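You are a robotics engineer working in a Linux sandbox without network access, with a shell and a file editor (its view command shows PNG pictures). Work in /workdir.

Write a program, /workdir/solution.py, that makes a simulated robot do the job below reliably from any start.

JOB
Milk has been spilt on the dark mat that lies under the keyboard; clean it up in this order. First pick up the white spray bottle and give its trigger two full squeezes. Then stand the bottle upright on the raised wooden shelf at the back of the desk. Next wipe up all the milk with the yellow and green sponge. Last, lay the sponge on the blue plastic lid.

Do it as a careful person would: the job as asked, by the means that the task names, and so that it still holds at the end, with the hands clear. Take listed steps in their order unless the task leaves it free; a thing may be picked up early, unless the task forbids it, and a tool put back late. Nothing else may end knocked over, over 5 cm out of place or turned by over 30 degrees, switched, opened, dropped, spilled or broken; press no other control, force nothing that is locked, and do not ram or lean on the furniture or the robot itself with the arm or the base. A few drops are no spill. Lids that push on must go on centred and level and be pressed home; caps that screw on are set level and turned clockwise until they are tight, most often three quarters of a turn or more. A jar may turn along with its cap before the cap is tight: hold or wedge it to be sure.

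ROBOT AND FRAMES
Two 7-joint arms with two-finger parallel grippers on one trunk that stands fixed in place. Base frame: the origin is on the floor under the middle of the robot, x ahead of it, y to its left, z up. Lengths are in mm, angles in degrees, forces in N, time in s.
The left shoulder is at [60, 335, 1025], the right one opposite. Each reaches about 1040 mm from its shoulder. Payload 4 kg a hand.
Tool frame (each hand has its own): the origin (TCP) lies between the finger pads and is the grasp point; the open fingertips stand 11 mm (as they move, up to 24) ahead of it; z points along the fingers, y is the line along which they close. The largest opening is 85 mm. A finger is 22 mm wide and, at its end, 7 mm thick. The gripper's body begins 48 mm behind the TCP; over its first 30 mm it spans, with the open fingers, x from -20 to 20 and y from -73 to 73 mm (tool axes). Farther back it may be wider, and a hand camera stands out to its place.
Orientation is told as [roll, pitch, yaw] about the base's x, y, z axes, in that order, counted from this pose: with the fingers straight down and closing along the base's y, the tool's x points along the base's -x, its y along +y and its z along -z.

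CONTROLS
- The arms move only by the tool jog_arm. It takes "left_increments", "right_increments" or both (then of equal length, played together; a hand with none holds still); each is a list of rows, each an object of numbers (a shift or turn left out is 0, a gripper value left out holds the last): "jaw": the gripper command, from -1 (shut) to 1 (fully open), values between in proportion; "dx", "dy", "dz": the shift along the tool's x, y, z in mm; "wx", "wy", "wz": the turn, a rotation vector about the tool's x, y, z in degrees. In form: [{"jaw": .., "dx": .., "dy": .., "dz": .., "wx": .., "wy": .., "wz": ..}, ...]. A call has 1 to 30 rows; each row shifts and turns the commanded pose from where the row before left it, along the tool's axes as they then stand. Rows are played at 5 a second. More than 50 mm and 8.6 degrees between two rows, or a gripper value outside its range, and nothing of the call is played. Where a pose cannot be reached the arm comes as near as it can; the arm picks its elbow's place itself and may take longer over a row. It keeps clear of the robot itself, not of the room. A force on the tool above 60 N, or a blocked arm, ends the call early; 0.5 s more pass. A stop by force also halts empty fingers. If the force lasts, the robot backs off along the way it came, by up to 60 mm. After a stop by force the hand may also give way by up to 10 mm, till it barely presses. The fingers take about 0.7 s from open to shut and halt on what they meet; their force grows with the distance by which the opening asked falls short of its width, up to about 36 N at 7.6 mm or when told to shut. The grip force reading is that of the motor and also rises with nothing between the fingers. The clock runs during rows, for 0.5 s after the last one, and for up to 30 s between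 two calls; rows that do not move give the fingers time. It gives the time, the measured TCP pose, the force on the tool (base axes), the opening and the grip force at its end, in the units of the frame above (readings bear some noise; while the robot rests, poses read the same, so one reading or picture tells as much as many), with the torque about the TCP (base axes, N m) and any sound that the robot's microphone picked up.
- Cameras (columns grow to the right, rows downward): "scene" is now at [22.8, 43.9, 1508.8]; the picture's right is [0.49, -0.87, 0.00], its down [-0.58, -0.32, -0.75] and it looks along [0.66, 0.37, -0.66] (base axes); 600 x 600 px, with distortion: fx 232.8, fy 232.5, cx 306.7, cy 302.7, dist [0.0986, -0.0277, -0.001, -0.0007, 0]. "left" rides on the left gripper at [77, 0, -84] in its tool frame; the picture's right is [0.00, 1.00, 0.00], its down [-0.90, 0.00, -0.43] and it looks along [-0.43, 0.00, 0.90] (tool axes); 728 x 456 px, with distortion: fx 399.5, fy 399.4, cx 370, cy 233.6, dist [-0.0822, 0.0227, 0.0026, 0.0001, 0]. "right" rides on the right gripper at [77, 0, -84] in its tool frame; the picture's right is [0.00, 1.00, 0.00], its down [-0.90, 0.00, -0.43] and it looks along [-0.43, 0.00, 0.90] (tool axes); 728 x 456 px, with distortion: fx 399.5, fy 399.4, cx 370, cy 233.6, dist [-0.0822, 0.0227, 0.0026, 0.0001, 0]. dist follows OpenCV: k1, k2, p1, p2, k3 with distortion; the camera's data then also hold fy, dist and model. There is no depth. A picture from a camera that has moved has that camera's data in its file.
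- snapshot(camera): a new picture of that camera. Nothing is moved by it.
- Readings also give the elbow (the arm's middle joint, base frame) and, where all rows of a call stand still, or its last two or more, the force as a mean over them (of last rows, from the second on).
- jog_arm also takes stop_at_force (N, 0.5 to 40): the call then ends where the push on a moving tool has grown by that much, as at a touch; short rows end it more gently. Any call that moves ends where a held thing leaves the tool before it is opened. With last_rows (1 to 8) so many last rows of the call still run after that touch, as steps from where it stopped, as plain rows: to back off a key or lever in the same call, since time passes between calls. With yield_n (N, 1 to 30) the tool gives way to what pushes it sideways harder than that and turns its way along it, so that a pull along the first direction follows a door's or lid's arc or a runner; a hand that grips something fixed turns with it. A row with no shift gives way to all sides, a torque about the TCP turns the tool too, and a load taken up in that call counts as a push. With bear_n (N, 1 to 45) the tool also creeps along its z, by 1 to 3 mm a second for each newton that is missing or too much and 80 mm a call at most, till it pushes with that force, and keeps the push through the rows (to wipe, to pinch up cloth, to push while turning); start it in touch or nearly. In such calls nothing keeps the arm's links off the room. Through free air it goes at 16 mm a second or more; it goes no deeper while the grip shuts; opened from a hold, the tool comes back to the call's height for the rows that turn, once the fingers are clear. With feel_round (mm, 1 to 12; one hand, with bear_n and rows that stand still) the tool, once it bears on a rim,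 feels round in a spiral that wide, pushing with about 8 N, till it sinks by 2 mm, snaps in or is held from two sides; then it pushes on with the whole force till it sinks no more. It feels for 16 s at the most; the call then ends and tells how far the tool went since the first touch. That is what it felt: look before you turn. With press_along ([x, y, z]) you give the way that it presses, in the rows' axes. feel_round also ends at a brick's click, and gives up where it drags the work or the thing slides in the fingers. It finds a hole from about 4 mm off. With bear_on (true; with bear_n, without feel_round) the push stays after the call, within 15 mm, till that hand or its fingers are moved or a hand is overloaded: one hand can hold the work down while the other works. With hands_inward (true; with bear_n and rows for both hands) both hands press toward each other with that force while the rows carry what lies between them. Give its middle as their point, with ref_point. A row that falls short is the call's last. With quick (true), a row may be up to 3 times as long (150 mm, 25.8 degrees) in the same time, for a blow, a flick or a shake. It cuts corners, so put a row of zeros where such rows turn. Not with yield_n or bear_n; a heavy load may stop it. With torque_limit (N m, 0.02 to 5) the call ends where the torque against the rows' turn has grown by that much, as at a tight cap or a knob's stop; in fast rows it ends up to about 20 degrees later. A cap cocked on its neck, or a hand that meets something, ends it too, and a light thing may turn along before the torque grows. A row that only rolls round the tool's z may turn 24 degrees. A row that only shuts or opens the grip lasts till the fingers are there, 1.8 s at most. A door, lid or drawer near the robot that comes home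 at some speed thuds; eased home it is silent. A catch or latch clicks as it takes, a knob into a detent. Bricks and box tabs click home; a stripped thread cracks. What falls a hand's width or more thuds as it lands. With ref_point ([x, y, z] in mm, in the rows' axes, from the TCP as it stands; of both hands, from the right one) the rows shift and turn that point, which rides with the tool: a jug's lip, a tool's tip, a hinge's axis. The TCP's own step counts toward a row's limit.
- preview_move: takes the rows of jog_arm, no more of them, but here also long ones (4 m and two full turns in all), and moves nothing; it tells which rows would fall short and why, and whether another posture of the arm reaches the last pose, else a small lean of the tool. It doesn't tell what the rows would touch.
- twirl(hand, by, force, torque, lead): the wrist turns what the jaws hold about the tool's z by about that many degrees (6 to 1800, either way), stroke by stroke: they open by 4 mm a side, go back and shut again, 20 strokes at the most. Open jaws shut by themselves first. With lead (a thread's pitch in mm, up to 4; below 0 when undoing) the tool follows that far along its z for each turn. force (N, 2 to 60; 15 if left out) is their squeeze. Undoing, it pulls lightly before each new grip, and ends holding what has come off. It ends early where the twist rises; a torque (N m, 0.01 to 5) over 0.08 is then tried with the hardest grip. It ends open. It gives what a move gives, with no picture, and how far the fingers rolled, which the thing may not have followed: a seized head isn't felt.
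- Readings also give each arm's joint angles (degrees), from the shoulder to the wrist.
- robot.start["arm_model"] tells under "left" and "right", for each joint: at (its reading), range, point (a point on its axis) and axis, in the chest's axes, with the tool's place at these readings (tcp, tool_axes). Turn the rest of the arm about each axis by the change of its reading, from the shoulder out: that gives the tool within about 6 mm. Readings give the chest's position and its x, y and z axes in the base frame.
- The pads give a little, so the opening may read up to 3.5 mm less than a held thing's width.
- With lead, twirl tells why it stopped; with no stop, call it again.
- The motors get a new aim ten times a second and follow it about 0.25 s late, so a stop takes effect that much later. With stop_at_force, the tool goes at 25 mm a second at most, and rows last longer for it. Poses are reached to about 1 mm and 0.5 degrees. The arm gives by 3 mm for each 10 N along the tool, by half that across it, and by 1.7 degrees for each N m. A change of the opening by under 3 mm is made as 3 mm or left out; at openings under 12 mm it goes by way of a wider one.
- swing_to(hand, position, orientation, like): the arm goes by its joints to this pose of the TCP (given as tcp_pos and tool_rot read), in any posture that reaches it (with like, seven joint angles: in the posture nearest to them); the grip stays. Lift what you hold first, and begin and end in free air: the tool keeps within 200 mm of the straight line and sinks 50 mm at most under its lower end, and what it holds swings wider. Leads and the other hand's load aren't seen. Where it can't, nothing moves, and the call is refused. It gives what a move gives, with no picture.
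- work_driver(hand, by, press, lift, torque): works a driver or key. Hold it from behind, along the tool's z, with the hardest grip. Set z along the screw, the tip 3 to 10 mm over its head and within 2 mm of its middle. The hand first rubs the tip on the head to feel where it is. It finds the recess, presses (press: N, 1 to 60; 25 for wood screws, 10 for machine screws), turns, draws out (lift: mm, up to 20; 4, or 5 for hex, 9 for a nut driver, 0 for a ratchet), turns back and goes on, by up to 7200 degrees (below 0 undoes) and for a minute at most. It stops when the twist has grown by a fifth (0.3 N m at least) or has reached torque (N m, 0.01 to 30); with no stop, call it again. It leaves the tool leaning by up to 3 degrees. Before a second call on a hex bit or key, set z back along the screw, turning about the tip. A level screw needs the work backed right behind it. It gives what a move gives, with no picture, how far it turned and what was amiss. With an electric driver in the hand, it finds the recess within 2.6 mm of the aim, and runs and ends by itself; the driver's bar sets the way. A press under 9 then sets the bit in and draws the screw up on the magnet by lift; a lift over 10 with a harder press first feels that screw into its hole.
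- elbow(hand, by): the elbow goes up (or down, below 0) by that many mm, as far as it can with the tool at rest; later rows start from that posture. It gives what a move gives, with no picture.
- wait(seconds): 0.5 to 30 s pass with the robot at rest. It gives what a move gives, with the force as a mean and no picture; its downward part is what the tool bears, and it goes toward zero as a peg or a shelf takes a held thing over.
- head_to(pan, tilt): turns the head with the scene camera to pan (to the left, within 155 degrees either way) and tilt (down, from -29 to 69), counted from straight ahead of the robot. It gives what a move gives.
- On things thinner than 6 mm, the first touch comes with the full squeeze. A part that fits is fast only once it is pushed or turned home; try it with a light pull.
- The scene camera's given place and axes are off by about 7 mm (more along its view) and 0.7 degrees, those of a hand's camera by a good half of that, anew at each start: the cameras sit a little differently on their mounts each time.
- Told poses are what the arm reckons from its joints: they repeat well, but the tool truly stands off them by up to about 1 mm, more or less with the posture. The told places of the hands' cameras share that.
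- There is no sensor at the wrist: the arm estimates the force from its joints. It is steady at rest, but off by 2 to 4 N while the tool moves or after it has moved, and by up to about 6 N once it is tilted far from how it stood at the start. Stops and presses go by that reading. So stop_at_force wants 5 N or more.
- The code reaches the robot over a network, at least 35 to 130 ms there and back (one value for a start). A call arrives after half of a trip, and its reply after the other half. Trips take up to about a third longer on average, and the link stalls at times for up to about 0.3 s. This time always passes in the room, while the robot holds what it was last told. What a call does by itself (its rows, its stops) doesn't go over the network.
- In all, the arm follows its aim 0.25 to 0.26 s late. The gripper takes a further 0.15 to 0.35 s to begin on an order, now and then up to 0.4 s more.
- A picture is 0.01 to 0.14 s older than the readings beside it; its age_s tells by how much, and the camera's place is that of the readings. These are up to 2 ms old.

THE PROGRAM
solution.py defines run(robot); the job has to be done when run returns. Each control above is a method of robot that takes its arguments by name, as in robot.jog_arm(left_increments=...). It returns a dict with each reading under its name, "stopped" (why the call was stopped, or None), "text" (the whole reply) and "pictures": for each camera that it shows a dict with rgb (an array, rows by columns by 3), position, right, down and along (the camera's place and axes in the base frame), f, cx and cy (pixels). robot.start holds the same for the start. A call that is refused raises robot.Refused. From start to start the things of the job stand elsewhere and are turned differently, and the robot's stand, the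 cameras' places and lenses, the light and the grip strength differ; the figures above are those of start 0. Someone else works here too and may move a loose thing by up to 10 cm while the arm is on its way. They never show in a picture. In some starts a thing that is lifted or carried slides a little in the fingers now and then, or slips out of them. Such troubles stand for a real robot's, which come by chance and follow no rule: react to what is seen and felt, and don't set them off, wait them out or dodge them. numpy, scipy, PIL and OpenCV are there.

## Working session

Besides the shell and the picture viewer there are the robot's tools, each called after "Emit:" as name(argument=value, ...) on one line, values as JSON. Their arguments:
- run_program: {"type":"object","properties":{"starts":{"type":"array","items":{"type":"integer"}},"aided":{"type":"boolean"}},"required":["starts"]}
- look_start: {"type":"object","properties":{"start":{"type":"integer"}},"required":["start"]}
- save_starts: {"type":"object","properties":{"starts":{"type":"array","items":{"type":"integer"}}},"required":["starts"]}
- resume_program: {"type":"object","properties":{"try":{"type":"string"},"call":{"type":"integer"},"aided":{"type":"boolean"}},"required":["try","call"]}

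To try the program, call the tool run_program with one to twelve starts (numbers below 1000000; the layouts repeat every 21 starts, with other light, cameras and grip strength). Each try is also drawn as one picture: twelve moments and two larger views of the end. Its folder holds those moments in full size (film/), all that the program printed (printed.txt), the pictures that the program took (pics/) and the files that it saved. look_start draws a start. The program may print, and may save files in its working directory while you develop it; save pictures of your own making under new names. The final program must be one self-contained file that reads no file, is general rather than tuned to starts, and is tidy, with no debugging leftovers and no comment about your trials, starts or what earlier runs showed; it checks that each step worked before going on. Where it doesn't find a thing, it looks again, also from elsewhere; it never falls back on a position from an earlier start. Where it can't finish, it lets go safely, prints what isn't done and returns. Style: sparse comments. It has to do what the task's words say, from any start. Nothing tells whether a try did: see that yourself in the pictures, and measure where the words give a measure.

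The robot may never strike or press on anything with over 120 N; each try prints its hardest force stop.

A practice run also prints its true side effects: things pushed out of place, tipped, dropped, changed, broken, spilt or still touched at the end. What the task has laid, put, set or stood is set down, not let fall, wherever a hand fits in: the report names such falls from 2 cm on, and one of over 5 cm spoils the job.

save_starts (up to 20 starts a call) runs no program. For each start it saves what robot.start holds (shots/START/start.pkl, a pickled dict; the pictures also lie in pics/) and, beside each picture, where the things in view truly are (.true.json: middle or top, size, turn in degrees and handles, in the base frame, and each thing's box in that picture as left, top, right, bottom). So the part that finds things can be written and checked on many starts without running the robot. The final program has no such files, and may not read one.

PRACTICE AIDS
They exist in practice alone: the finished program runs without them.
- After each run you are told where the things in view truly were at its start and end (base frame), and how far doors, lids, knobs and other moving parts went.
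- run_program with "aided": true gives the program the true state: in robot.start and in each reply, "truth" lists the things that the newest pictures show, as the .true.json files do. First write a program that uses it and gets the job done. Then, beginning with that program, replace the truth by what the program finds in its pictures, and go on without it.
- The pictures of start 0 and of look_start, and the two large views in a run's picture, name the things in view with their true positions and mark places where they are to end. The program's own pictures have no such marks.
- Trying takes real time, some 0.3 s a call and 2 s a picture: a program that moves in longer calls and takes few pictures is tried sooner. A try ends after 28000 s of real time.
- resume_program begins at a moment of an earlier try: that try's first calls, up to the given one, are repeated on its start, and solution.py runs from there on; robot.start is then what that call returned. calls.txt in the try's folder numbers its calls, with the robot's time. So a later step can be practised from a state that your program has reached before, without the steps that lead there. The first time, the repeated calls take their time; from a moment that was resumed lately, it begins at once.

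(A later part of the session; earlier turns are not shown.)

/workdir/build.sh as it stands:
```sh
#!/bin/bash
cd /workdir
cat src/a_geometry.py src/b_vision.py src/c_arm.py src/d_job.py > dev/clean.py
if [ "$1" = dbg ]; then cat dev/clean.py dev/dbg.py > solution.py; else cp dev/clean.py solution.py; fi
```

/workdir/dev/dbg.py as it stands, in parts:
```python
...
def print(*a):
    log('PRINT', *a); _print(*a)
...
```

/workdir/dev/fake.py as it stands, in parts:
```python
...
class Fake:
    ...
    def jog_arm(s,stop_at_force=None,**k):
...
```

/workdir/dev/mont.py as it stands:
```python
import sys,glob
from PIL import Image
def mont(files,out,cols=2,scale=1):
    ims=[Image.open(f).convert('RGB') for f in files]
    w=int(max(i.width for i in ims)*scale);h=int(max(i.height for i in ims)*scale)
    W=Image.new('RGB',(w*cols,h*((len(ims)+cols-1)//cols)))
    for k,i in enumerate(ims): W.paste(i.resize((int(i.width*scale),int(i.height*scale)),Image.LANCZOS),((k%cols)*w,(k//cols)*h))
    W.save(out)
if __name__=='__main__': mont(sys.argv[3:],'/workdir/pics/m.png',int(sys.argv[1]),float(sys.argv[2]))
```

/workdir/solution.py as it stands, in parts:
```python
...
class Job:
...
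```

Emit:
run_program(starts=[3013,3002,3005], aided=true)

```text
start 3013: the program ran to its end; ended at 283 s after 156 calls; force stops 0; side effects: none; picture: runs/026_start3013/film.png
truly, at the start (base frame, mm): spray bottle middle [769.0, 514.0, 840.0], turned -166.0 degrees; spray bottle trigger middle [804.0, 523.0, 930.0], turned to -0.0 degrees (shut 0.0, open 20.0); desk shelf top [813.0, 828.0, 915.0], turned -45.0 degrees; sponge middle [706.0, 372.0, 721.0]; box lid middle [438.0, 622.0, 717.0], turned 45.0 degrees
truly, at the end (base frame, mm): sponge middle [483.0, 572.0, 741.0]; box lid middle [438.0, 622.0, 717.0], turned 45.0 degrees
truly, parts that move: spray bottle trigger turns from 0 (shut) to 20 (open) degrees: -0 at the start, -0 to 20 on the way, -0 at the end; loudspeaker volume knob turns from 0 (shut) to 270 (open) degrees: 0 at the start, 0 to 0 on the way, 0 at the end; control key slides from 0 (shut) to 4 (open) mm: -0 at the start, -0 to -0 on the way, -0 at the end; shift key slides from 0 (shut) to 4 (open) mm: -0 at the start, -0 to -0 on the way, -0 at the end; function key slides from 0 (shut) to 4 (open) mm: -0 at the start, -0 to -0 on the way, -0 at the end; caps lock key slides from 0 (shut) to 4 (open) mm: -0 at the start, -0 to -0 on the way, -0 at the end; tab key slides from 0 (shut) to 4 (open) mm: -0 at the start, -0 to -0 on the way, -0 at the end; tick key slides from 0 (shut) to 4 (open) mm: -0 at the start, -0 to -0 on the way, -0 at the end

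start 3002: the program ran to its end; ended at 295 s after 166 calls; force stops 0; side effects: none; picture: runs/026_start3002/film.png
truly, at the start (base frame, mm): spray bottle middle [341.0, -770.0, 840.0], turned 165.0 degrees; spray bottle trigger middle [376.0, -779.0, 930.0], turned to -0.0 degrees (shut 0.0, open 20.0); desk shelf top [686.0, -884.0, 915.0], turned -135.0 degrees; sponge middle [145.0, -552.0, 721.0]; box lid middle [481.0, -509.0, 717.0], turned -45.0 degrees
truly, at the end (base frame, mm): spray bottle middle [704.0, -847.0, 1050.0], turned 78.0 degrees; spray bottle trigger middle [696.0, -883.0, 1140.0], turned to -0.0 degrees (shut 0.0, open 20.0); sponge middle [432.0, -556.0, 741.0]; box lid middle [481.0, -509.0, 717.0], turned -45.0 degrees
truly, parts that move: spray bottle trigger turns from 0 (shut) to 20 (open) degrees: -0 at the start, -0 to 20 on the way, -0 at the end; loudspeaker volume knob turns from 0 (shut) to 270 (open) degrees: 0 at the start, 0 to 0 on the way, 0 at the end; control key slides from 0 (shut) to 4 (open) mm: -0 at the start, -0 to -0 on the way, -0 at the end; shift key slides from 0 (shut) to 4 (open) mm: -0 at the start, -0 to -0 on the way, -0 at the end; function key slides from 0 (shut) to 4 (open) mm: -0 at the start, -0 to -0 on the way, -0 at the end; caps lock key slides from 0 (shut) to 4 (open) mm: -0 at the start, -0 to -0 on the way, -0 at the end; alt key slides from 0 (shut) to 4 (open) mm: -0 at the start, -0 to -0 on the way, -0 at the end; letter z key slides from 0 (shut) to 4 (open) mm: -0 at the start, -0 to -0 on the way, -0 at the end

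start 3005: the program ran to its end; ended at 304 s after 168 calls; force stops 0; side effects: none; picture: runs/026_start3005/film.png
truly, at the start (base frame, mm): spray bottle middle [658.0, 218.0, 840.0], turned 97.0 degrees; spray bottle trigger middle [662.0, 182.0, 930.0], turned to -0.0 degrees (shut 0.0, open 20.0); sponge middle [537.0, 89.0, 721.0]; box lid middle [474.0, 446.0, 717.0], turned 45.0 degrees
truly, at the end (base frame, mm): sponge middle [523.0, 395.0, 741.0]; box lid middle [474.0, 446.0, 717.0], turned 45.0 degrees
truly, parts that move: spray bottle trigger turns from 0 (shut) to 20 (open) degrees: -0 at the start, -0 to 20 on the way, -0 at the end; control key slides from 0 (shut) to 4 (open) mm: -0 at the start, -0 to -0 on the way, -0 at the end; shift key slides from 0 (shut) to 4 (open) mm: -0 at the start, -0 to -0 on the way, -0 at the end; function key slides from 0 (shut) to 4 (open) mm: -0 at the start, -0 to -0 on the way, -0 at the end; caps lock key slides from 0 (shut) to 4 (open) mm: -0 at the start, -0 to -0 on the way, -0 at the end; loudspeaker volume knob turns from 0 (shut) to 270 (open) degrees: 0 at the start, 0 to 0 on the way, 0 at the end; tick key slides from 0 (shut) to 4 (open) mm: -0 at the start, -0 to -0 on the way, -0 at the end; escape key slides from 0 (shut) to 4 (open) mm: -0 at the start, -0 to -0 on the way, -0 at the end
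```

```bash
cd /workdir; ./build.sh; grep -h "puddles\|leftovers\|PRINT\| rub" runs/026_*/log.txt | cut -c1-250; ls runs/026_*/map*; python3 dev/mont.py 3 1 runs/026_*/map*.png
```

```text
[6 12s] puddles [(2696, array([  67.3, -817.7,  706. ]))]
[85 153s] puddles [(2689, array([  69.4, -816.9,  706. ]))]
[105 179s] puddles [(2692, array([  70.6, -818.6,  706. ]))]
[105 179s] rub
[120 206s] leftovers [(453, array([  75.5, -811.1,  706. ])), (211, array([ 103.6, -807.7,  706. ])), (145, array([ 103.7, -806.8,  706. ]))]
[120 206s] rub
[126 223s] rub
[132 239s] rub
[147 264s] leftovers []
[7 16s] puddles []
[10 20s] puddles []
[13 23s] puddles [(2744, array([794.4,  38.7, 706. ]))]
[80 135s] puddles [(2708, array([788.2,  32.8, 706. ]))]
[102 163s] puddles [(2708, array([785.3,  34.7, 706. ]))]
[102 163s] rub
[117 186s] leftovers [(2971, array([775.8,  42.9, 706. ])), (129, array([752.7,  45.4, 706. ])), (434, array([752.8,  71.2, 706. ]))]
[117 186s] rub
[128 235s] rub
[134 251s] rub
[149 275s] leftovers []
[7 14s] puddles [(2794, array([757.1, 212.1, 706. ]))]
[75 138s] puddles [(2754, array([754.7, 205.3, 706. ]))]
[95 165s] puddles [(2707, array([750.8, 208.5, 706. ]))]
[95 165s] rub
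[110 190s] leftovers [(162, array([774.2, 193.9, 706. ])), (1243, array([723.7, 231.6, 706. ])), (727, array([721. , 240.3, 706. ]))]
[110 190s] rub
[116 206s] rub
[122 226s] rub
[137 252s] leftovers []
runs/026_start3002/map1.png
runs/026_start3002/map2.png
runs/026_start3002/map3.png
runs/026_start3005/map1.png
runs/026_start3005/map2.png
runs/026_start3005/map3.png
runs/026_start3013/map1.png
runs/026_start3013/map2.png
runs/026_start3013/map3.png
```

View /workdir/pics/m.png

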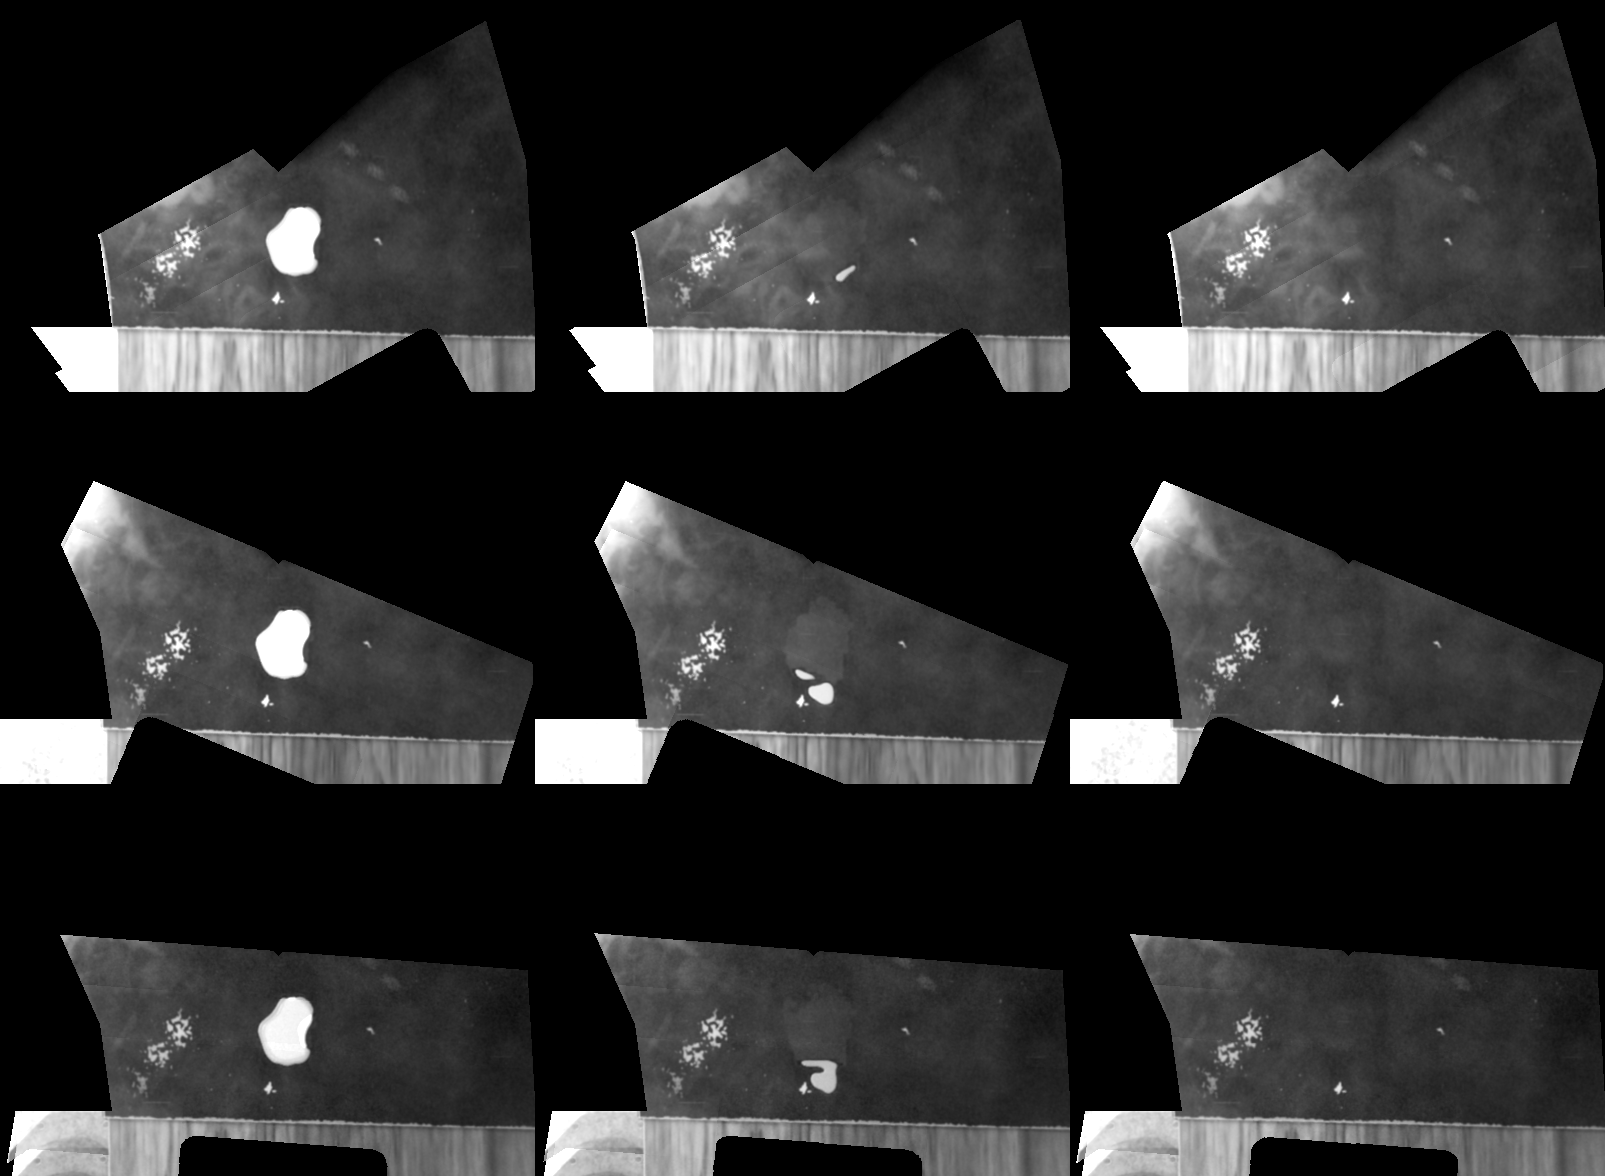

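```bash
cd /workdir; ./build.sh dbg; cat >> solution.py <<'EOF'


_wipe = Job.wipe
def _more(s):
    keep = {}
    scan, rub = s.scan, s.rub
    s.scan = lambda l: (keep.__setitem__('l', l), scan(l))[1]
    s.rub = lambda p: (keep.setdefault('p', p), rub(p))[1]
    _wipe(s)
    for _ in range(2):
        rub(keep['p']); scan(keep['l'])
Job.wipe = _more
EOF
```

```text
(no output)
```

Emit:
run_program(starts=[3013,3005,3009], aided=true)

```text
start 3013: the program ran to its end; ended at 333 s after 165 calls; force stops 0; side effects: none; picture: runs/027_start3013/film.png
truly, at the start (base frame, mm): spray bottle middle [769.0, 514.0, 840.0], turned -166.0 degrees; spray bottle trigger middle [804.0, 523.0, 930.0], turned to -0.0 degrees (shut 0.0, open 20.0); desk shelf top [813.0, 828.0, 915.0], turned -45.0 degrees; sponge middle [706.0, 372.0, 721.0]; box lid middle [438.0, 622.0, 717.0], turned 45.0 degrees
truly, at the end (base frame, mm): sponge middle [485.0, 572.0, 741.0]; box lid middle [438.0, 622.0, 717.0], turned 45.0 degrees
truly, parts that move: spray bottle trigger turns from 0 (shut) to 20 (open) degrees: -0 at the start, -0 to 20 on the way, -0 at the end; loudspeaker volume knob turns from 0 (shut) to 270 (open) degrees: 0 at the start, 0 to 0 on the way, 0 at the end; control key slides from 0 (shut) to 4 (open) mm: -0 at the start, -0 to -0 on the way, -0 at the end; shift key slides from 0 (shut) to 4 (open) mm: -0 at the start, -0 to -0 on the way, -0 at the end; function key slides from 0 (shut) to 4 (open) mm: -0 at the start, -0 to -0 on the way, -0 at the end; caps lock key slides from 0 (shut) to 4 (open) mm: -0 at the start, -0 to -0 on the way, -0 at the end; tab key slides from 0 (shut) to 4 (open) mm: -0 at the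 start, -0 to -0 on the way, -0 at the end; letter z key slides from 0 (shut) to 4 (open) mm: -0 at the start, -0 to -0 on the way, -0 at the end

start 3005: the program ran to its end; ended at 813 s after 553 calls; force stops 0; side effects: spray tipped; spray was dropped, not set down; sponge was laid on the spill, not wiped over it; spray bottle was let fall 37 cm into its place; picture: runs/027_start3005/film.png
truly, at the start (base frame, mm): spray bottle middle [658.0, 218.0, 840.0], turned 97.0 degrees; spray bottle trigger middle [662.0, 182.0, 930.0], turned to -0.0 degrees (shut 0.0, open 20.0); sponge middle [537.0, 89.0, 721.0]; box lid middle [474.0, 446.0, 717.0], turned 45.0 degrees
truly, at the end (base frame, mm): spray bottle middle [671.0, 630.0, 741.0], turned 160.0 degrees; sponge middle [537.0, 89.0, 721.0]; box lid middle [474.0, 446.0, 717.0], turned 45.0 degrees
truly, parts that move: spray bottle trigger turns from 0 (shut) to 20 (open) degrees: -0 at the start, -0 to 20 on the way, -0 at the end; control key slides from 0 (shut) to 4 (open) mm: -0 at the start, -0 to -0 on the way, -0 at the end; shift key slides from 0 (shut) to 4 (open) mm: -0 at the start, -0 to -0 on the way, -0 at the end; function key slides from 0 (shut) to 4 (open) mm: -0 at the start, -0 to -0 on the way, -0 at the end; alt key slides from 0 (shut) to 4 (open) mm: -0 at the start, -0 to -0 on the way, -0 at the end; caps lock key slides from 0 (shut) to 4 (open) mm: -0 at the start, -0 to -0 on the way, -0 at the end; tab key slides from 0 (shut) to 4 (open) mm: -0 at the start, -0 to -0 on the way, -0 at the end; letter z key slides from 0 (shut) to 4 (open) mm: -0 at the start, -0 to -0 on the way, -0 at the end
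Trouble while standing the bottle on the shelf: the bottle does not stand on the shelf.
Trouble while standing the bottle on the shelf: the left hand has no way to take the bottle.
Trouble while standing the bottle on the shelf: the right hand has no way to take the bottle.
Trouble while standing the bottle on the shelf: the bottle is never where it was seen.
Trouble while standing the bottle on the shelf: the left hand has no way to take the bottle.
Trouble while standing the bottle on the shelf: the right hand has no way to take the bottle.
Trouble while standing the bottle on the shelf: the fingers missed the bottle.
Trouble while standing the bottle on the shelf: the fingers missed the bottle.
Not done: standing the bottle on the shelf; wiping up the milk; laying the sponge on the lid; taking the hands away.

start 3009: the program ran to its end; ended at 360 s after 182 calls; force stops 0; side effects: none; picture: runs/027_start3009/film.png
truly, at the start (base frame, mm): spray bottle middle [409.0, -844.0, 840.0], turned -163.0 degrees; spray bottle trigger middle [444.0, -833.0, 930.0], turned to -0.0 degrees (shut 0.0, open 20.0); desk shelf top [686.0, -884.0, 915.0], turned -135.0 degrees; sponge middle [187.0, -536.0, 721.0]; box lid middle [481.0, -509.0, 717.0], turned -45.0 degrees
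truly, at the end (base frame, mm): spray bottle middle [686.0, -858.0, 1050.0], turned 95.0 degrees; spray bottle trigger middle [689.0, -894.0, 1140.0], turned to -0.0 degrees (shut 0.0, open 20.0); sponge middle [429.0, -446.0, 741.0]; box lid middle [481.0, -509.0, 717.0], turned -45.0 degrees
truly, parts that move: spray bottle trigger turns from 0 (shut) to 20 (open) degrees: -0 at the start, -0 to 20 on the way, -0 at the end; loudspeaker volume knob turns from 0 (shut) to 270 (open) degrees: 0 at the start, 0 to 0 on the way, 0 at the end; control key slides from 0 (shut) to 4 (open) mm: -0 at the start, -0 to -0 on the way, -0 at the end; shift key slides from 0 (shut) to 4 (open) mm: -0 at the start, -0 to -0 on the way, -0 at the end; function key slides from 0 (shut) to 4 (open) mm: -0 at the start, -0 to -0 on the way, -0 at the end; caps lock key slides from 0 (shut) to 4 (open) mm: -0 at the start, -0 to -0 on the way, -0 at the end; alt key slides from 0 (shut) to 4 (open) mm: -0 at the start, -0 to -0 on the way, -0 at the end; letter z key slides from 0 (shut) to 4 (open) mm: -0 at the start, -0 to -0 on the way, -0 at the end
```

```bash
cd /workdir; ./build.sh; grep -h "leftovers\|PRINT" runs/027_*/log.txt | cut -c1-250; python3 - <<'EOF'
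import glob,cv2,numpy as np
rows=[]
for r in sorted(glob.glob('runs/027_*')):
    M=[cv2.imread(p,0).astype(np.float32)/1.5 for p in sorted(glob.glob(r+'/map*.png'))]
    n,lab,st,c=cv2.connectedComponentsWithStats(cv2.morphologyEx((M[0]>110).astype(np.uint8),cv2.MORPH_OPEN,np.ones((15,15))))
    i=[k for k in range(1,n) if 2000<st[k,4]<4000 and c[k][1]<290][0]; wet=(lab==i).astype(np.uint8)
    ring=(cv2.dilate(wet,np.ones((41,41)))>cv2.dilate(wet,np.ones((11,11))))
    print(r,[round(float(m[wet>0].mean()-np.median(m[ring])),2) for m in M])
    x,y=c[i].astype(int); w=np.s_[y-90:y+90,x-110:x+110]
    last=M[-1]
    row=[np.clip(m[w]*3,0,255) for m in M[:2]]+[np.clip(128+16*cv2.GaussianBlur(m*np.median(last[ring])/np.median(m[ring])-last,(0,0),2)[w],0,255) for m in M[1:3]]
    rows.append(np.hstack(row))
cv2.imwrite('pics/m.png',cv2.resize(np.vstack(rows).astype(np.uint8),None,fx=1.5,fy=1.5))
EOF
```

```text
[94 155s] PRINT Trouble while standing the bottle on the shelf: the bottle does not stand on the shelf.
[186 290s] PRINT Trouble while standing the bottle on the shelf: the left hand has no way to take the bottle.
[213 329s] PRINT Trouble while standing the bottle on the shelf: the right hand has no way to take the bottle.
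[313 470s] PRINT Trouble while standing the bottle on the shelf: the bottle is never where it was seen.
[451 673s] PRINT Trouble while standing the bottle on the shelf: the left hand has no way to take the bottle.
[472 700s] PRINT Trouble while standing the bottle on the shelf: the right hand has no way to take the bottle.
[531 785s] PRINT recheck [(0.0, 32.1), (76.4, 0.1)]
[532 786s] PRINT recheck [(0.0, 32.4), (76.4, 0.1)]
[536 791s] PRINT Trouble while standing the bottle on the shelf: the fingers missed the bottle.
[547 805s] PRINT recheck [(0.0, 31.4), (76.4, 0.1)]
[548 806s] PRINT recheck [(0.0, 30.7), (76.4, 0.2)]
[552 811s] PRINT Trouble while standing the bottle on the shelf: the fingers missed the bottle.
[552 811s] PRINT Not done: standing the bottle on the shelf; wiping up the milk; laying the sponge on the lid; taking the hands away.
[125 235s] leftovers []
[112 213s] leftovers []Traceback (most recent call last):
  File "<stdin>", line 5, in <module>
IndexError: list index out of range
```

View /workdir/pics/m.png

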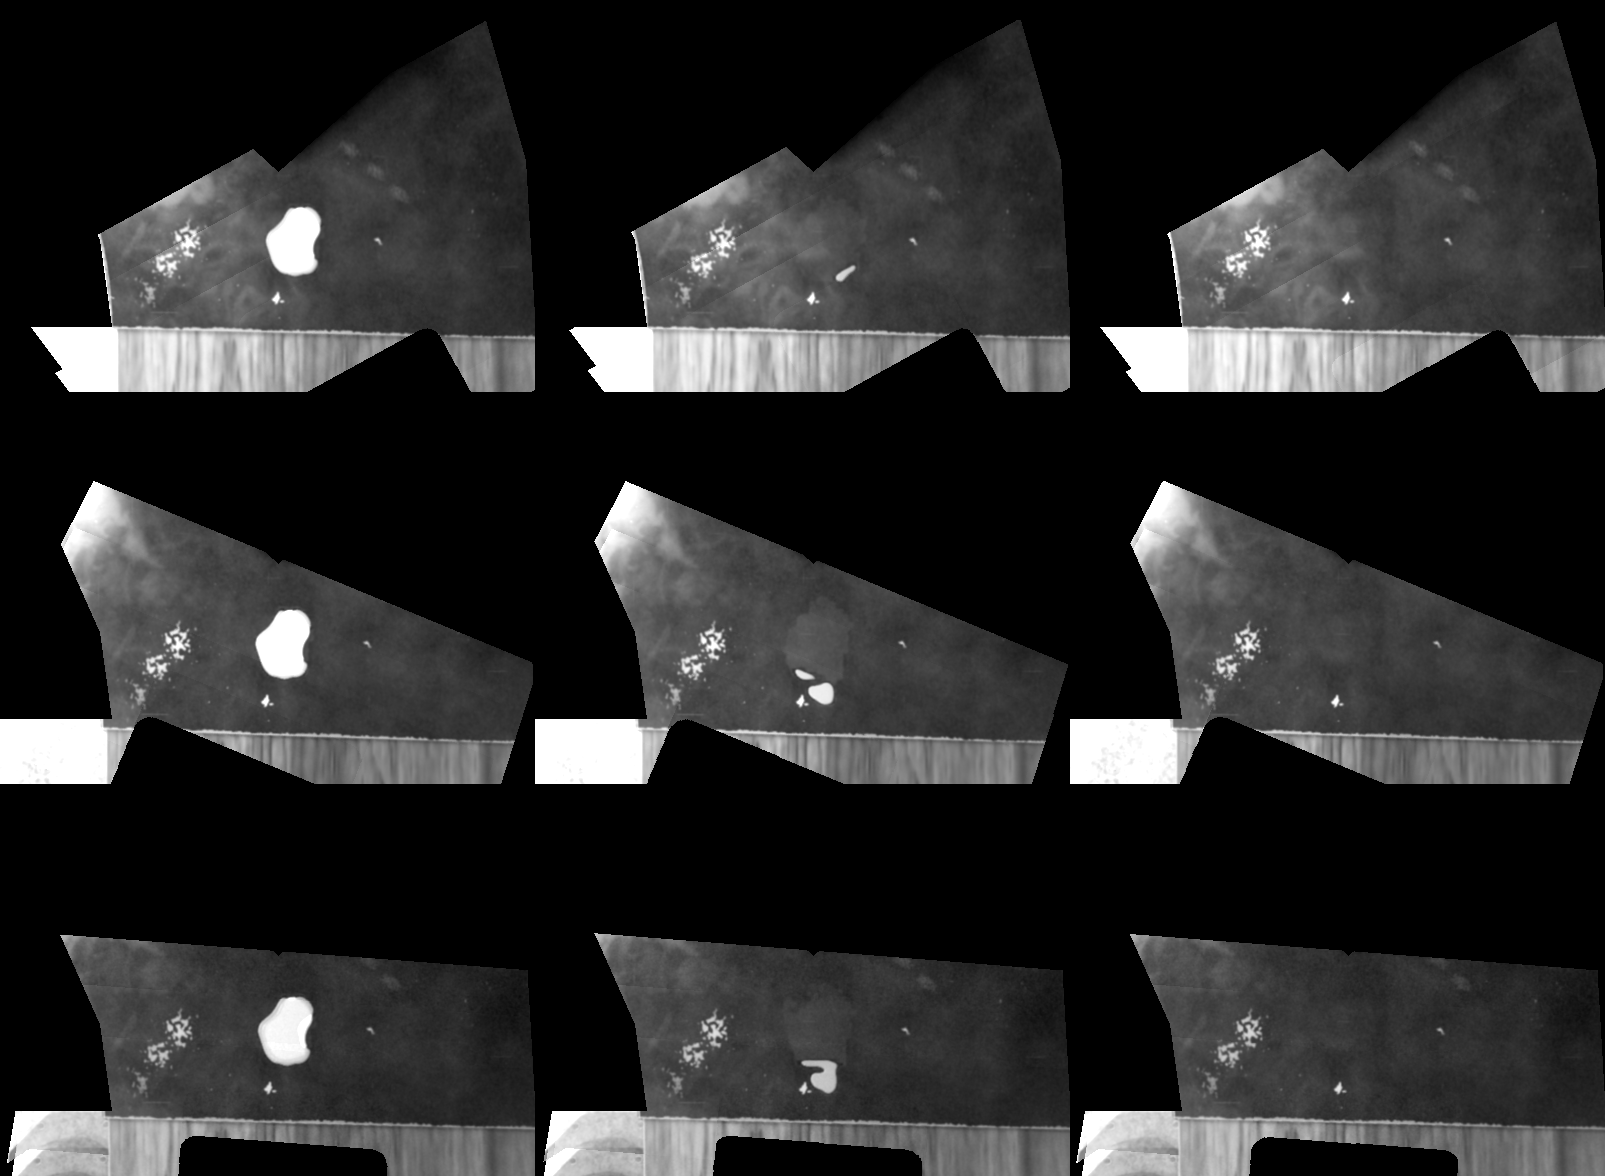

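```bash
cd /workdir; awk -F'[][ ]' '$2>=52 && $2<=96' runs/027_start3005/log.txt | cut -c1-200; ls runs/027_start3005/pics/*.png | head -40 | xargs -n1 basename | tr '\n' ' '
```

```text
[52 89s]    jog_a l 8   [603.2 285.6 931.4] F [0.3 1.6 1.9] w 85.3 g 0.0   |q [ 115 -102   79   92   38   56   65]
[53 91s]    jog_a l 6  jaw80 [603.5 285.6 931. ] F [-0.5  1.7  1.8] w 80.4 g 0.1   |q [ 115 -102   79   92   38   56   66]
[55 92s]    snap left trigger -0.0
[55 92s] spot bottle [634.4 164.9 705. ] h126 up0 err [-0.9 -1.6  0. ] 1.0
[56 94s]    jog_a l 4   [617.2 224.6 913.7] F [-0.1  2.   1.4] w 80.4 g 0.0   |q [ 120 -102   82   95   42   47   62]
[58 95s]    snap left trigger -0.0
[58 95s] spot bottle [633.8 165.5 705. ] h125 up0 err [-1.5 -1.   0. ] -0.1
[59 96s]    jog_a l 2   [624.9 202.1 907.1] F [-0.3  2.1 -0.3] w 80.4 g 0.0   |q [ 123 -103   83   94   42   45   62]
[60 98s]    jog_a l 8 {'stop_at_force': 12}  [632.1 168.4 897.8] F [1.1 2.2 0.1] w 80.4 g 0.0   |q [ 126 -103   84   94   44   41   62]
[61 101s]    jog_a l 6  jaw0 [632.3 168.6 898.3] F [2.3 2.1 2.3] w 30.4 g 40.0   |q [ 126 -103   84   94   44   41   62]
[62 102s]    jog_a l 4   [632.8 169.4 946. ] F [ 0.4  0.3 -8.5] w 29.5 g 39.5   |q [127 -98  82  94  42  42  58]
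[62 102s] place
[63 105s]    jog_a l 11   [ 633.4  169.7 1154.9] F [-0.2  2.  -8.3] w 29.5 g 40.2   |q [130 -78  70  84  30  51  47]
[64 111s]    jog_a l 27   [ 836.5  654.3 1157. ] F [-1.1  0.6 -6. ] w 29.5 g 39.6   |q [117 -74  83  52  42  39  39]
[64 111s] touch_down
[65 116s]    jog_a l 25 {'stop_at_force': 5}  [ 836.9  654.6 1115.3] F [-3.5  2.1 -1.1] w 29.5 g 40.1 STOP stopped in row 21 (left hand): the force on the tool changed by as much as was asked; the com
[66 117s]    jog_a l 8 {'stop_at_force': 5}  [ 837.   654.2 1115.3] F [-2.7  1.9 -0.6] w 29.5 g 39.7 STOP stopped in row 4 (left hand): the force on the tool changed by as much as was asked; the comma
[66 117s] release
[67 120s]    jog_a l 6  jaw80 [ 836.8  654.3 1115.3] F [-0.6  2.4  0.9] w 80.4 g 0.0   |q [115 -78  84  56  43  35  40]
[68 122s]    jog_a l 6   [ 716.   686.7 1146.7] F [-2.1  2.  -5.8] w 80.4 g 0.1   |q [ 98 -75  79  72  41  37  38]
[70 123s]    snap left trigger -0.0
[70 123s] spot bottle NONE 
[70 123s] rise left
[71 124s]    jog_a l 4   [ 717.5  686.5 1296.1] F [ 0.2  1.2 -7.9] w 80.4 g 0.1   |q [105 -63  75  51  36  53  36]
[72 126s]    jog_a l 7   [ 537.7  527.2 1310.9] F [-1.5  1.1 -7.4] w 80.4 g 0.1   |q [ 41 -16  44  96  37  40 -30]
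[74 128s]    snap left trigger -0.0
[74 128s] spot bottle NONE 
[77 130s]    snap scene trigger -0.0
[77 130s] spot bottle NONE 
[78 133s]    jog_a l 7   [ 576.9  765.6 1266.3] F [-2.1  2.  -7.4] w 80.4 g 0.1   |q [105 -60  75  21  35  94  53]
[80 134s]    snap left trigger -0.0
[80 134s] spot bottle NONE 
[81 136s]    swing l    [ 475.7  644.3 1520. ] F [-3.1  1.1 -6.5] w 80.4 g 0.0   |q [ 83 -30  71  33  27  84  20]
[82 139s]    swing l    [ 531.3  456.5 1547.5] F [-1.4  1.4 -7.4] w 80.4 g 0.1   |q [ 65   0  69  41  20  77 -13]
[83 141s]    swing l    [ 677.5  417.3 1351.1] F [-0.9  0.2 -8.3] w 80.4 g 0.1   |q [ 45  31  68  51  11  68 -45]
[84 142s]    jog_a l 3   [ 663.3  424.4 1269.7] F [-0.9  1.2 -7.1] w 80.4 g 0.1   |q [ 55  29  72  72  17  54 -54]
[86 143s]    snap left trigger -0.0
[86 143s] spot bottle NONE 
[87 147s]    swing l    [ 538.9  465.4 1245.4] F [-0.1 -0.1 -6.1] w 80.4 g 0.1   |q [ 59 -14  63  90  16  54  -9]
[88 150s]    swing l    [ 430.2  434.1 1200.1] F [-2.1  0.  -6.7] w 80.4 g 0.1   |q [ 67 -59  56 106  17  55  34]
[89 151s]    jog_a l 3   [ 422.   444.9 1104.1] F [-1.5  2.7 -7.6] w 80.4 g 0.1   |q [ 66 -66  64 118  24  47  38]
[91 152s]    snap left trigger -0.0
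[91 152s] spot bottle NONE 
[94 155s]    snap scene trigger -0.0
[94 155s] spot bottle [640.4 693.8 705. ] h64 up0 err [ 232.2  217.7 -202. ] -93.5
[94 155s] PRINT Trouble while standing the bottle on the shelf: the bottle does not stand on the shelf.
[94 155s] let_go
[94 155s] shelve
[94 155s] park right
[94 155s] pick bottle
[94 155s] pick bottle
[95 158s]    swing l    [ 423.2  548.7 1278.6] F [-1.2  1.8 -7.4] w 80.4 g 0.1   |q [ 38 -30  49  92  15  60  14]
[96 160s]    swing l    [ 532.1  553.6 1292.8] F [-1.8  1.7 -7.5] w 80.4 g 0.1   |q [  9   6  34  67   5  72 -10]
000_left.png 000_right.png 000_scene.png 010_left.png 015_left.png 018_left.png 031_right.png 035_right.png 041_right.png 049_right.png 056_right.png 066_left.png 071_left.png 074_left.png 090_left.png 095_left.png 098_scene.png 101_left.png 108_left.png 114_left.png 118_scene.png 126_left.png 129_left.png 134_left.png 137_scene.png 140_left.png 148_left.png 152_left.png 155_scene.png 163_left.png 167_left.png 170_left.png 175_left.png 178_left.png 181_left.png 184_scene.png 187_left.png 195_left.png 202_left.png 205_scene.png 
```

```bash
cd /workdir; d=runs/027_start3005/pics; python3 dev/mont.py 2 1 $d/071_left.png $d/074_left.png $d/090_left.png $d/095_left.png $d/101_left.png $d/098_scene.png; grep -n "place$" -A7 runs/027_start3013/log.txt | sed -n 1,40p | cut -c1-160
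```

```text
60:[47 84s] place
61-[48 86s]    jog_a l 1   [ 608.4  454.1 1015.5] F [ 1.4 -0.5 -7.9] w 24.2 g 26.6   |q [-61  60 -88  72  39  77  48]
62-[49 88s]    jog_a l 9   [ 657.7  470.5 1014.8] F [ 0.5  0.2 -6.4] w 24.2 g 26.7   |q [-56  46 -71  79  42  57   2]
63-[49 88s] touch_down
64-[50 93s]    jog_a l 24 {'stop_at_force': 5}  [657.5 470.7 968. ] F [ 0.8  0.5 -3.7] w 24.2 g 26.7 STOP stopped in row 22 (left hand): the force on the tool c
65-[50 93s] release
66-[51 96s]    jog_a l 6  jaw85 [657.2 470.2 968.5] F [0.7 1.9 1.2] w 85.0 g 0.1   |q [-56  48 -68  84  46  51  -1]
67-[52 98s]    jog_a l 6   [ 601.5  485.8 1085.3] F [1.  1.5 0.8] w 85.0 g 0.0   |q [-66  40 -79  79  36  65   6]
--
84:[65 116s] place
85-[66 118s]    jog_a l 11   [ 653.   468.5 1155.9] F [ 1.7  0.7 -6.7] w 30.0 g 27.3   |q [ -80   72 -105   92   38   34   34]
86-[67 124s]    jog_a l 19   [ 776.8  813.4 1157. ] F [ 0.8  2.2 -5.8] w 30.0 g 26.4   |q [-70  68 -84  53  44  26  26]
87-[67 124s] touch_down
88-[68 129s]    jog_a l 25 {'stop_at_force': 5}  [ 778.2  811.8 1108.9] F [ 0.   2.8 -0.3] w 30.0 g 27.1 STOP stopped in row 23 (left hand): the force on the to
89-[68 129s] release
90-[69 132s]    jog_a l 6  jaw80 [ 779.2  810.7 1108.9] F [1.  2.2 1.3] w 80.3 g 0.2   |q [-71  72 -82  58  45  20  27]
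91-[70 135s]    jog_a l 6   [ 654.2  799.3 1142.2] F [2.  2.4 1.5] w 80.3 g 0.2   |q [-90  66 -87  78  41  18  25]
--
171:[151 304s] place
172-[152 310s]    jog_a l 19   [485.1 571.6 888.7] F [1.2 0.3 1.4] w 37.1 g 6.6   |q [-78  47 -62  99  31  48  45]
173-[153 312s]    jog_a l 4   [483.4 572.1 812.8] F [1.  0.4 1.6] w 37.1 g 7.1   |q [-75  53 -56 103  38  39  41]
174-[153 312s] touch_down
175-[154 317s]    jog_a l 24 {'stop_at_force': 5}  [485.3 571.9 761.3] F [0.8 1.  4. ] w 37.4 g 8.2 STOP stopped in row 24 (left hand): the force on the tool ch
176-[154 317s] release
177-[155 320s]    jog_a l 6  jaw76 [484.3 572.2 759.8] F [1.  1.3 0.2] w 76.8 g 0.0   |q [-72  58 -50 104  42  32  40]
178-[156 322s]    jog_a l 6   [447.7 597.6 883. ] F [0.7 0.2 1.7] w 76.8 g 0.1   |q [-85  48 -64 101  32  49  48]
```

View /workdir/pics/m.png

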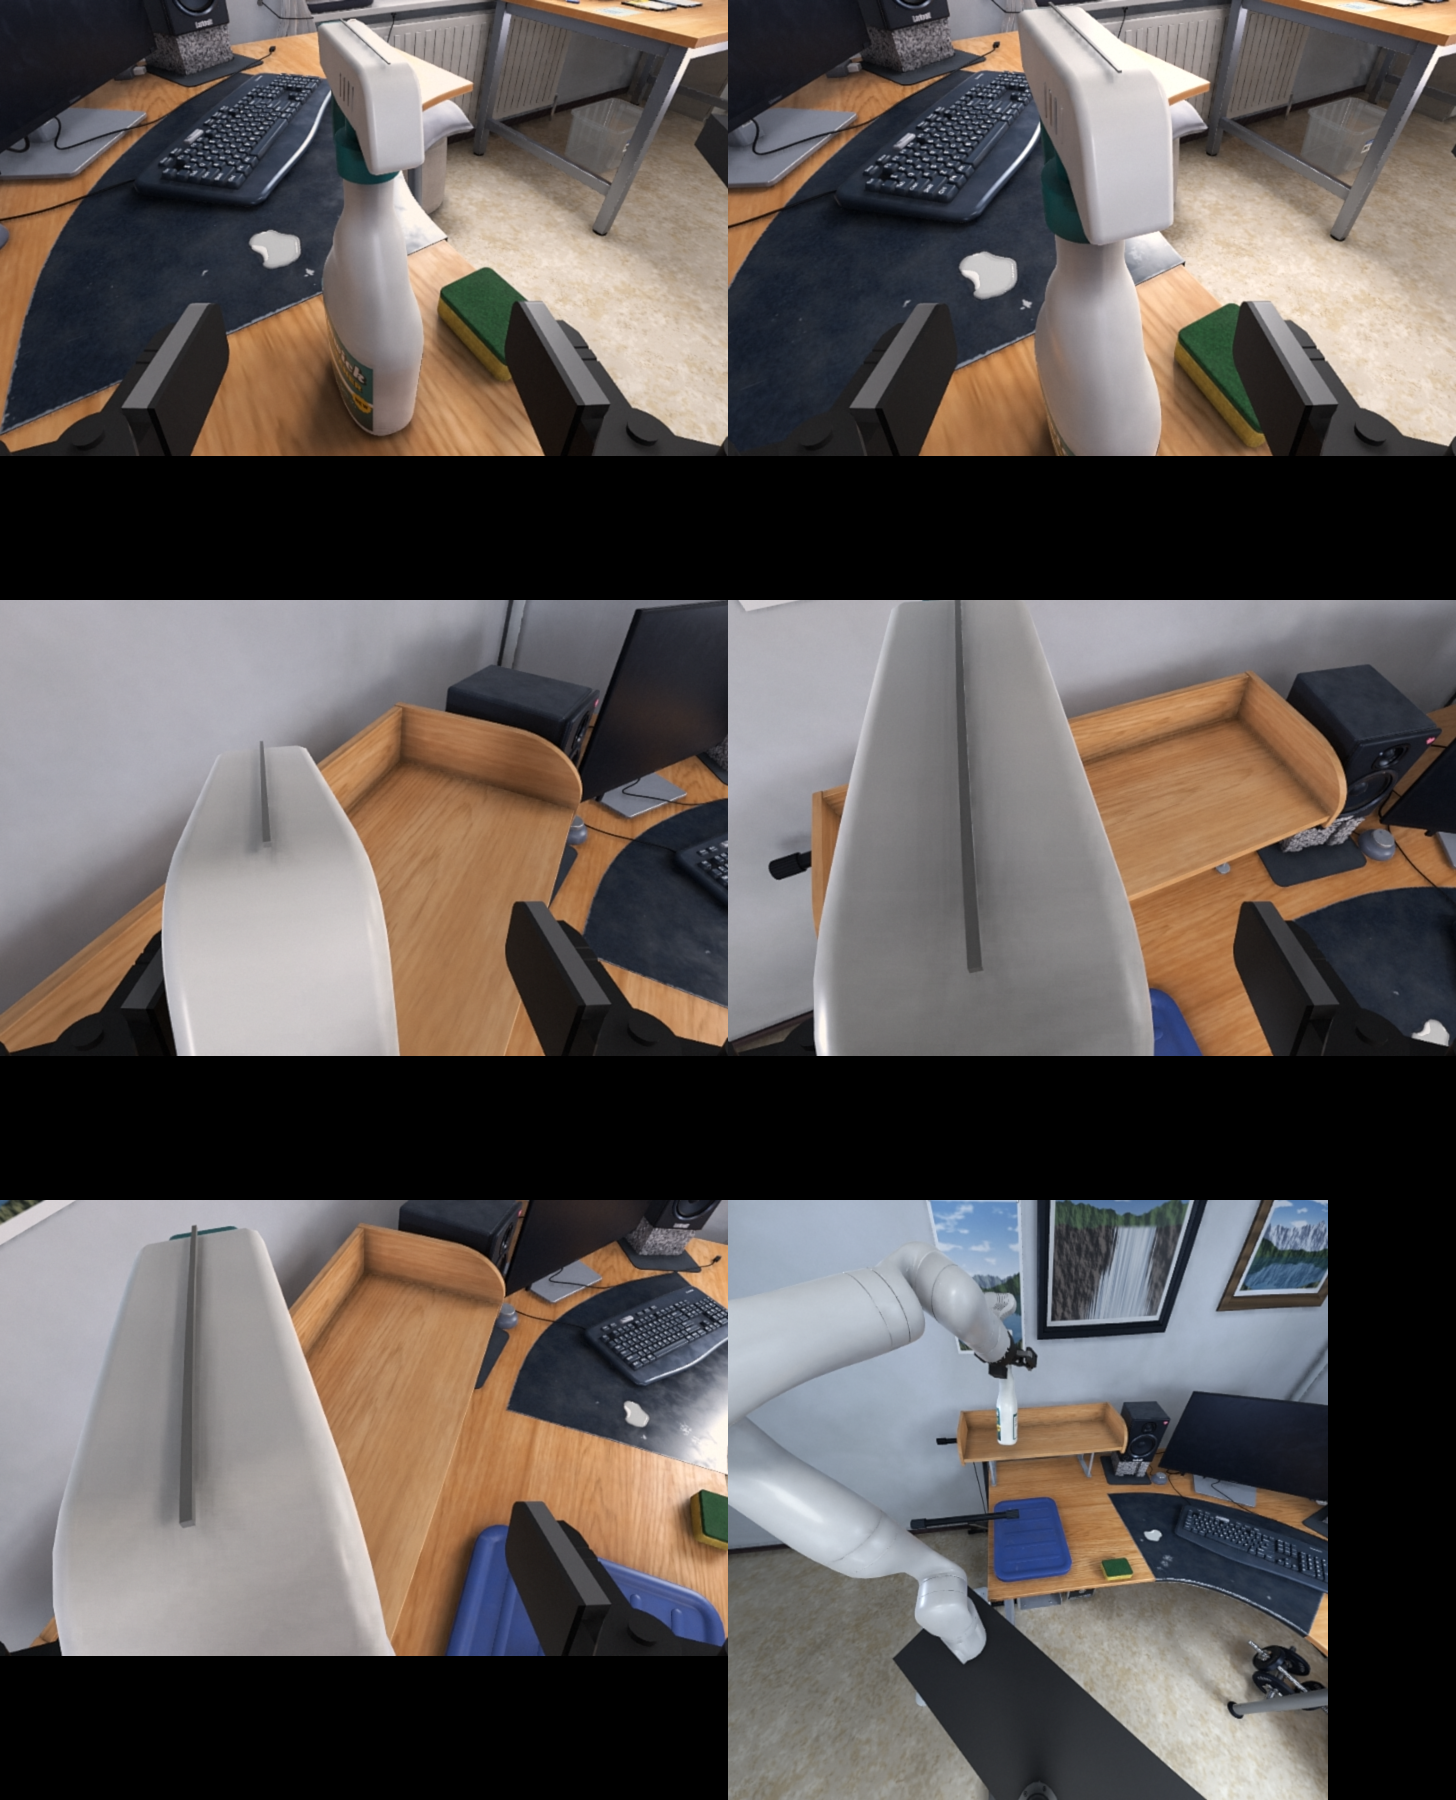

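```bash
cd /workdir; cat > solution.py <<'EOF'
def show(tag, r):
    t = [x for x in r.get('truth') or [] if 'bottle' in x['name']]
    print(tag, r.get('left_tcp_pos'), r.get('left_ft_force'), r.get('left_ft_torque'), r.get('left_grip_width'), [(x['name'][-6:], x['centre'], x.get('yaw'), x.get('tilt')) for x in t])


def run(robot):
    show('start', robot.start)
    print(robot.start['left_tool_rot'])
    r = robot.snapshot(camera='left'); show('snap', r); print([x for x in r['truth'] if x['name'] == 'spray bottle'])
    show('open', robot.jog_arm(left_increments=[{'jaw': 80 / 42.5 - 1}] * 6))
    show('snap', robot.snapshot(camera='left'))
    for k in range(4):
        show('back', robot.jog_arm(left_increments=[{'dz': -20}]))
        show('snap', robot.snapshot(camera='left'))
EOF
```

```text
(no output)
```

Emit:
resume_program(try="027_start3005", call=66, aided=true)

```text
start 3005: the program ran to its end; ended at 124 s after 11 calls; force stops 0; side effects: sponge was laid on the spill, not wiped over it; picture: runs/028_start3005/film.png
truly, at the start (base frame, mm): spray bottle middle [658.0, 218.0, 840.0], turned 97.0 degrees; spray bottle trigger middle [662.0, 182.0, 930.0], turned to -0.0 degrees (shut 0.0, open 20.0); sponge middle [537.0, 89.0, 721.0]; box lid middle [474.0, 446.0, 717.0], turned 45.0 degrees
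truly, at the end (base frame, mm): spray bottle middle [825.0, 673.0, 1050.0], turned 177.0 degrees; spray bottle trigger middle [861.0, 671.0, 1140.0], turned to -0.0 degrees (shut 0.0, open 20.0); desk shelf top [848.0, 651.0, 915.0], turned -45.0 degrees; sponge middle [537.0, 89.0, 721.0]; box lid middle [474.0, 446.0, 717.0], turned 45.0 degrees
truly, parts that move: spray bottle trigger turns from 0 (shut) to 20 (open) degrees: -0 at the start, -0 to 20 on the way, -0 at the end; control key slides from 0 (shut) to 4 (open) mm: -0 at the start, -0 to -0 on the way, -0 at the end; shift key slides from 0 (shut) to 4 (open) mm: -0 at the start, -0 to -0 on the way, -0 at the end; function key slides from 0 (shut) to 4 (open) mm: -0 at the start, -0 to -0 on the way, -0 at the end; caps lock key slides from 0 (shut) to 4 (open) mm: -0 at the start, -0 to -0 on the way, -0 at the end; tab key slides from 0 (shut) to 4 (open) mm: -0 at the start, -0 to -0 on the way, -0 at the end; alt key slides from 0 (shut) to 4 (open) mm: -0 at the start, -0 to -0 on the way, -0 at the end; letter z key slides from 0 (shut) to 4 (open) mm: -0 at the start, -0 to -0 on the way, -0 at the end
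start [837.0, 654.1, 1115.2] [-2.7, 1.9, -0.6] [-0.03, 0.11, -0.25] 29.5 [('bottle', [838.0, 656.0, 1053.0], -171.0, 6), ('rigger', [884.0, 658.0, 1139.0], None, None)]
[-1.5, 74.9, 163.4]
snap None None None None [('bottle', [838.0, 656.0, 1053.0], -171.0, 6), ('rigger', [884.0, 658.0, 1139.0], None, None)]
[{'name': 'spray bottle', 'centre': [838.0, 656.0, 1053.0], 'size': [111.0, 58.0, 270.0], 'yaw': -171.0, 'tilt': 6, 'foot_top_z': [912.0, 1194.0]}]
open [836.7, 654.0, 1115.7] [-1.6, 1.7, 0.5] [-0.11, 0.1, -0.18] 80.4 [('bottle', [827.0, 671.0, 1050.0], 176.0, 1), ('rigger', [864.0, 668.0, 1140.0], None, None)]
snap None None None None [('bottle', [827.0, 671.0, 1050.0], 176.0, 1), ('rigger', [864.0, 668.0, 1140.0], None, None)]
back [818.6, 658.9, 1119.7] [-2.1, 2.2, 0.0] [-0.15, 0.0, -0.13] 80.4 [('bottle', [825.0, 673.0, 1050.0], 177.0, 0), ('rigger', [861.0, 671.0, 1140.0], None, None)]
snap None None None None [('bottle', [825.0, 673.0, 1050.0], 177.0, 0), ('rigger', [861.0, 671.0, 1140.0], None, None)]
back [800.1, 664.2, 1125.7] [-2.4, 2.0, 1.8] [0.03, 0.2, -0.12] 80.4 [('bottle', [825.0, 673.0, 1050.0], 177.0, 0), ('rigger', [861.0, 671.0, 1140.0], None, None)]
snap None None None None [('bottle', [825.0, 673.0, 1050.0], 177.0, 0), ('rigger', [861.0, 671.0, 1140.0], None, None)]
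back [781.0, 669.4, 1130.1] [-1.7, 1.8, 1.7] [0.02, 0.21, -0.14] 80.4 [('bottle', [825.0, 673.0, 1050.0], 177.0, 0), ('rigger', [861.0, 671.0, 1140.0], None, None)]
snap None None None None [('bottle', [825.0, 673.0, 1050.0], 177.0, 0), ('rigger', [861.0, 671.0, 1140.0], None, None)]
back [762.6, 674.5, 1135.8] [-3.2, 2.7, 0.3] [-0.13, -0.02, -0.27] 80.4 [('bottle', [825.0, 673.0, 1050.0], 177.0, 0), ('rigger', [861.0, 671.0, 1140.0], None, None)]
snap None None None None [('bottle', [825.0, 673.0, 1050.0], 177.0, 0), ('rigger', [861.0, 671.0, 1140.0], None, None)]
```

```bash
cd /workdir; ./build.sh; d=$(ls -d runs/028_*); python3 dev/mont.py 3 0.7 $(ls $d/pics/*.png | tail -6)
```

```text
(no output)
```

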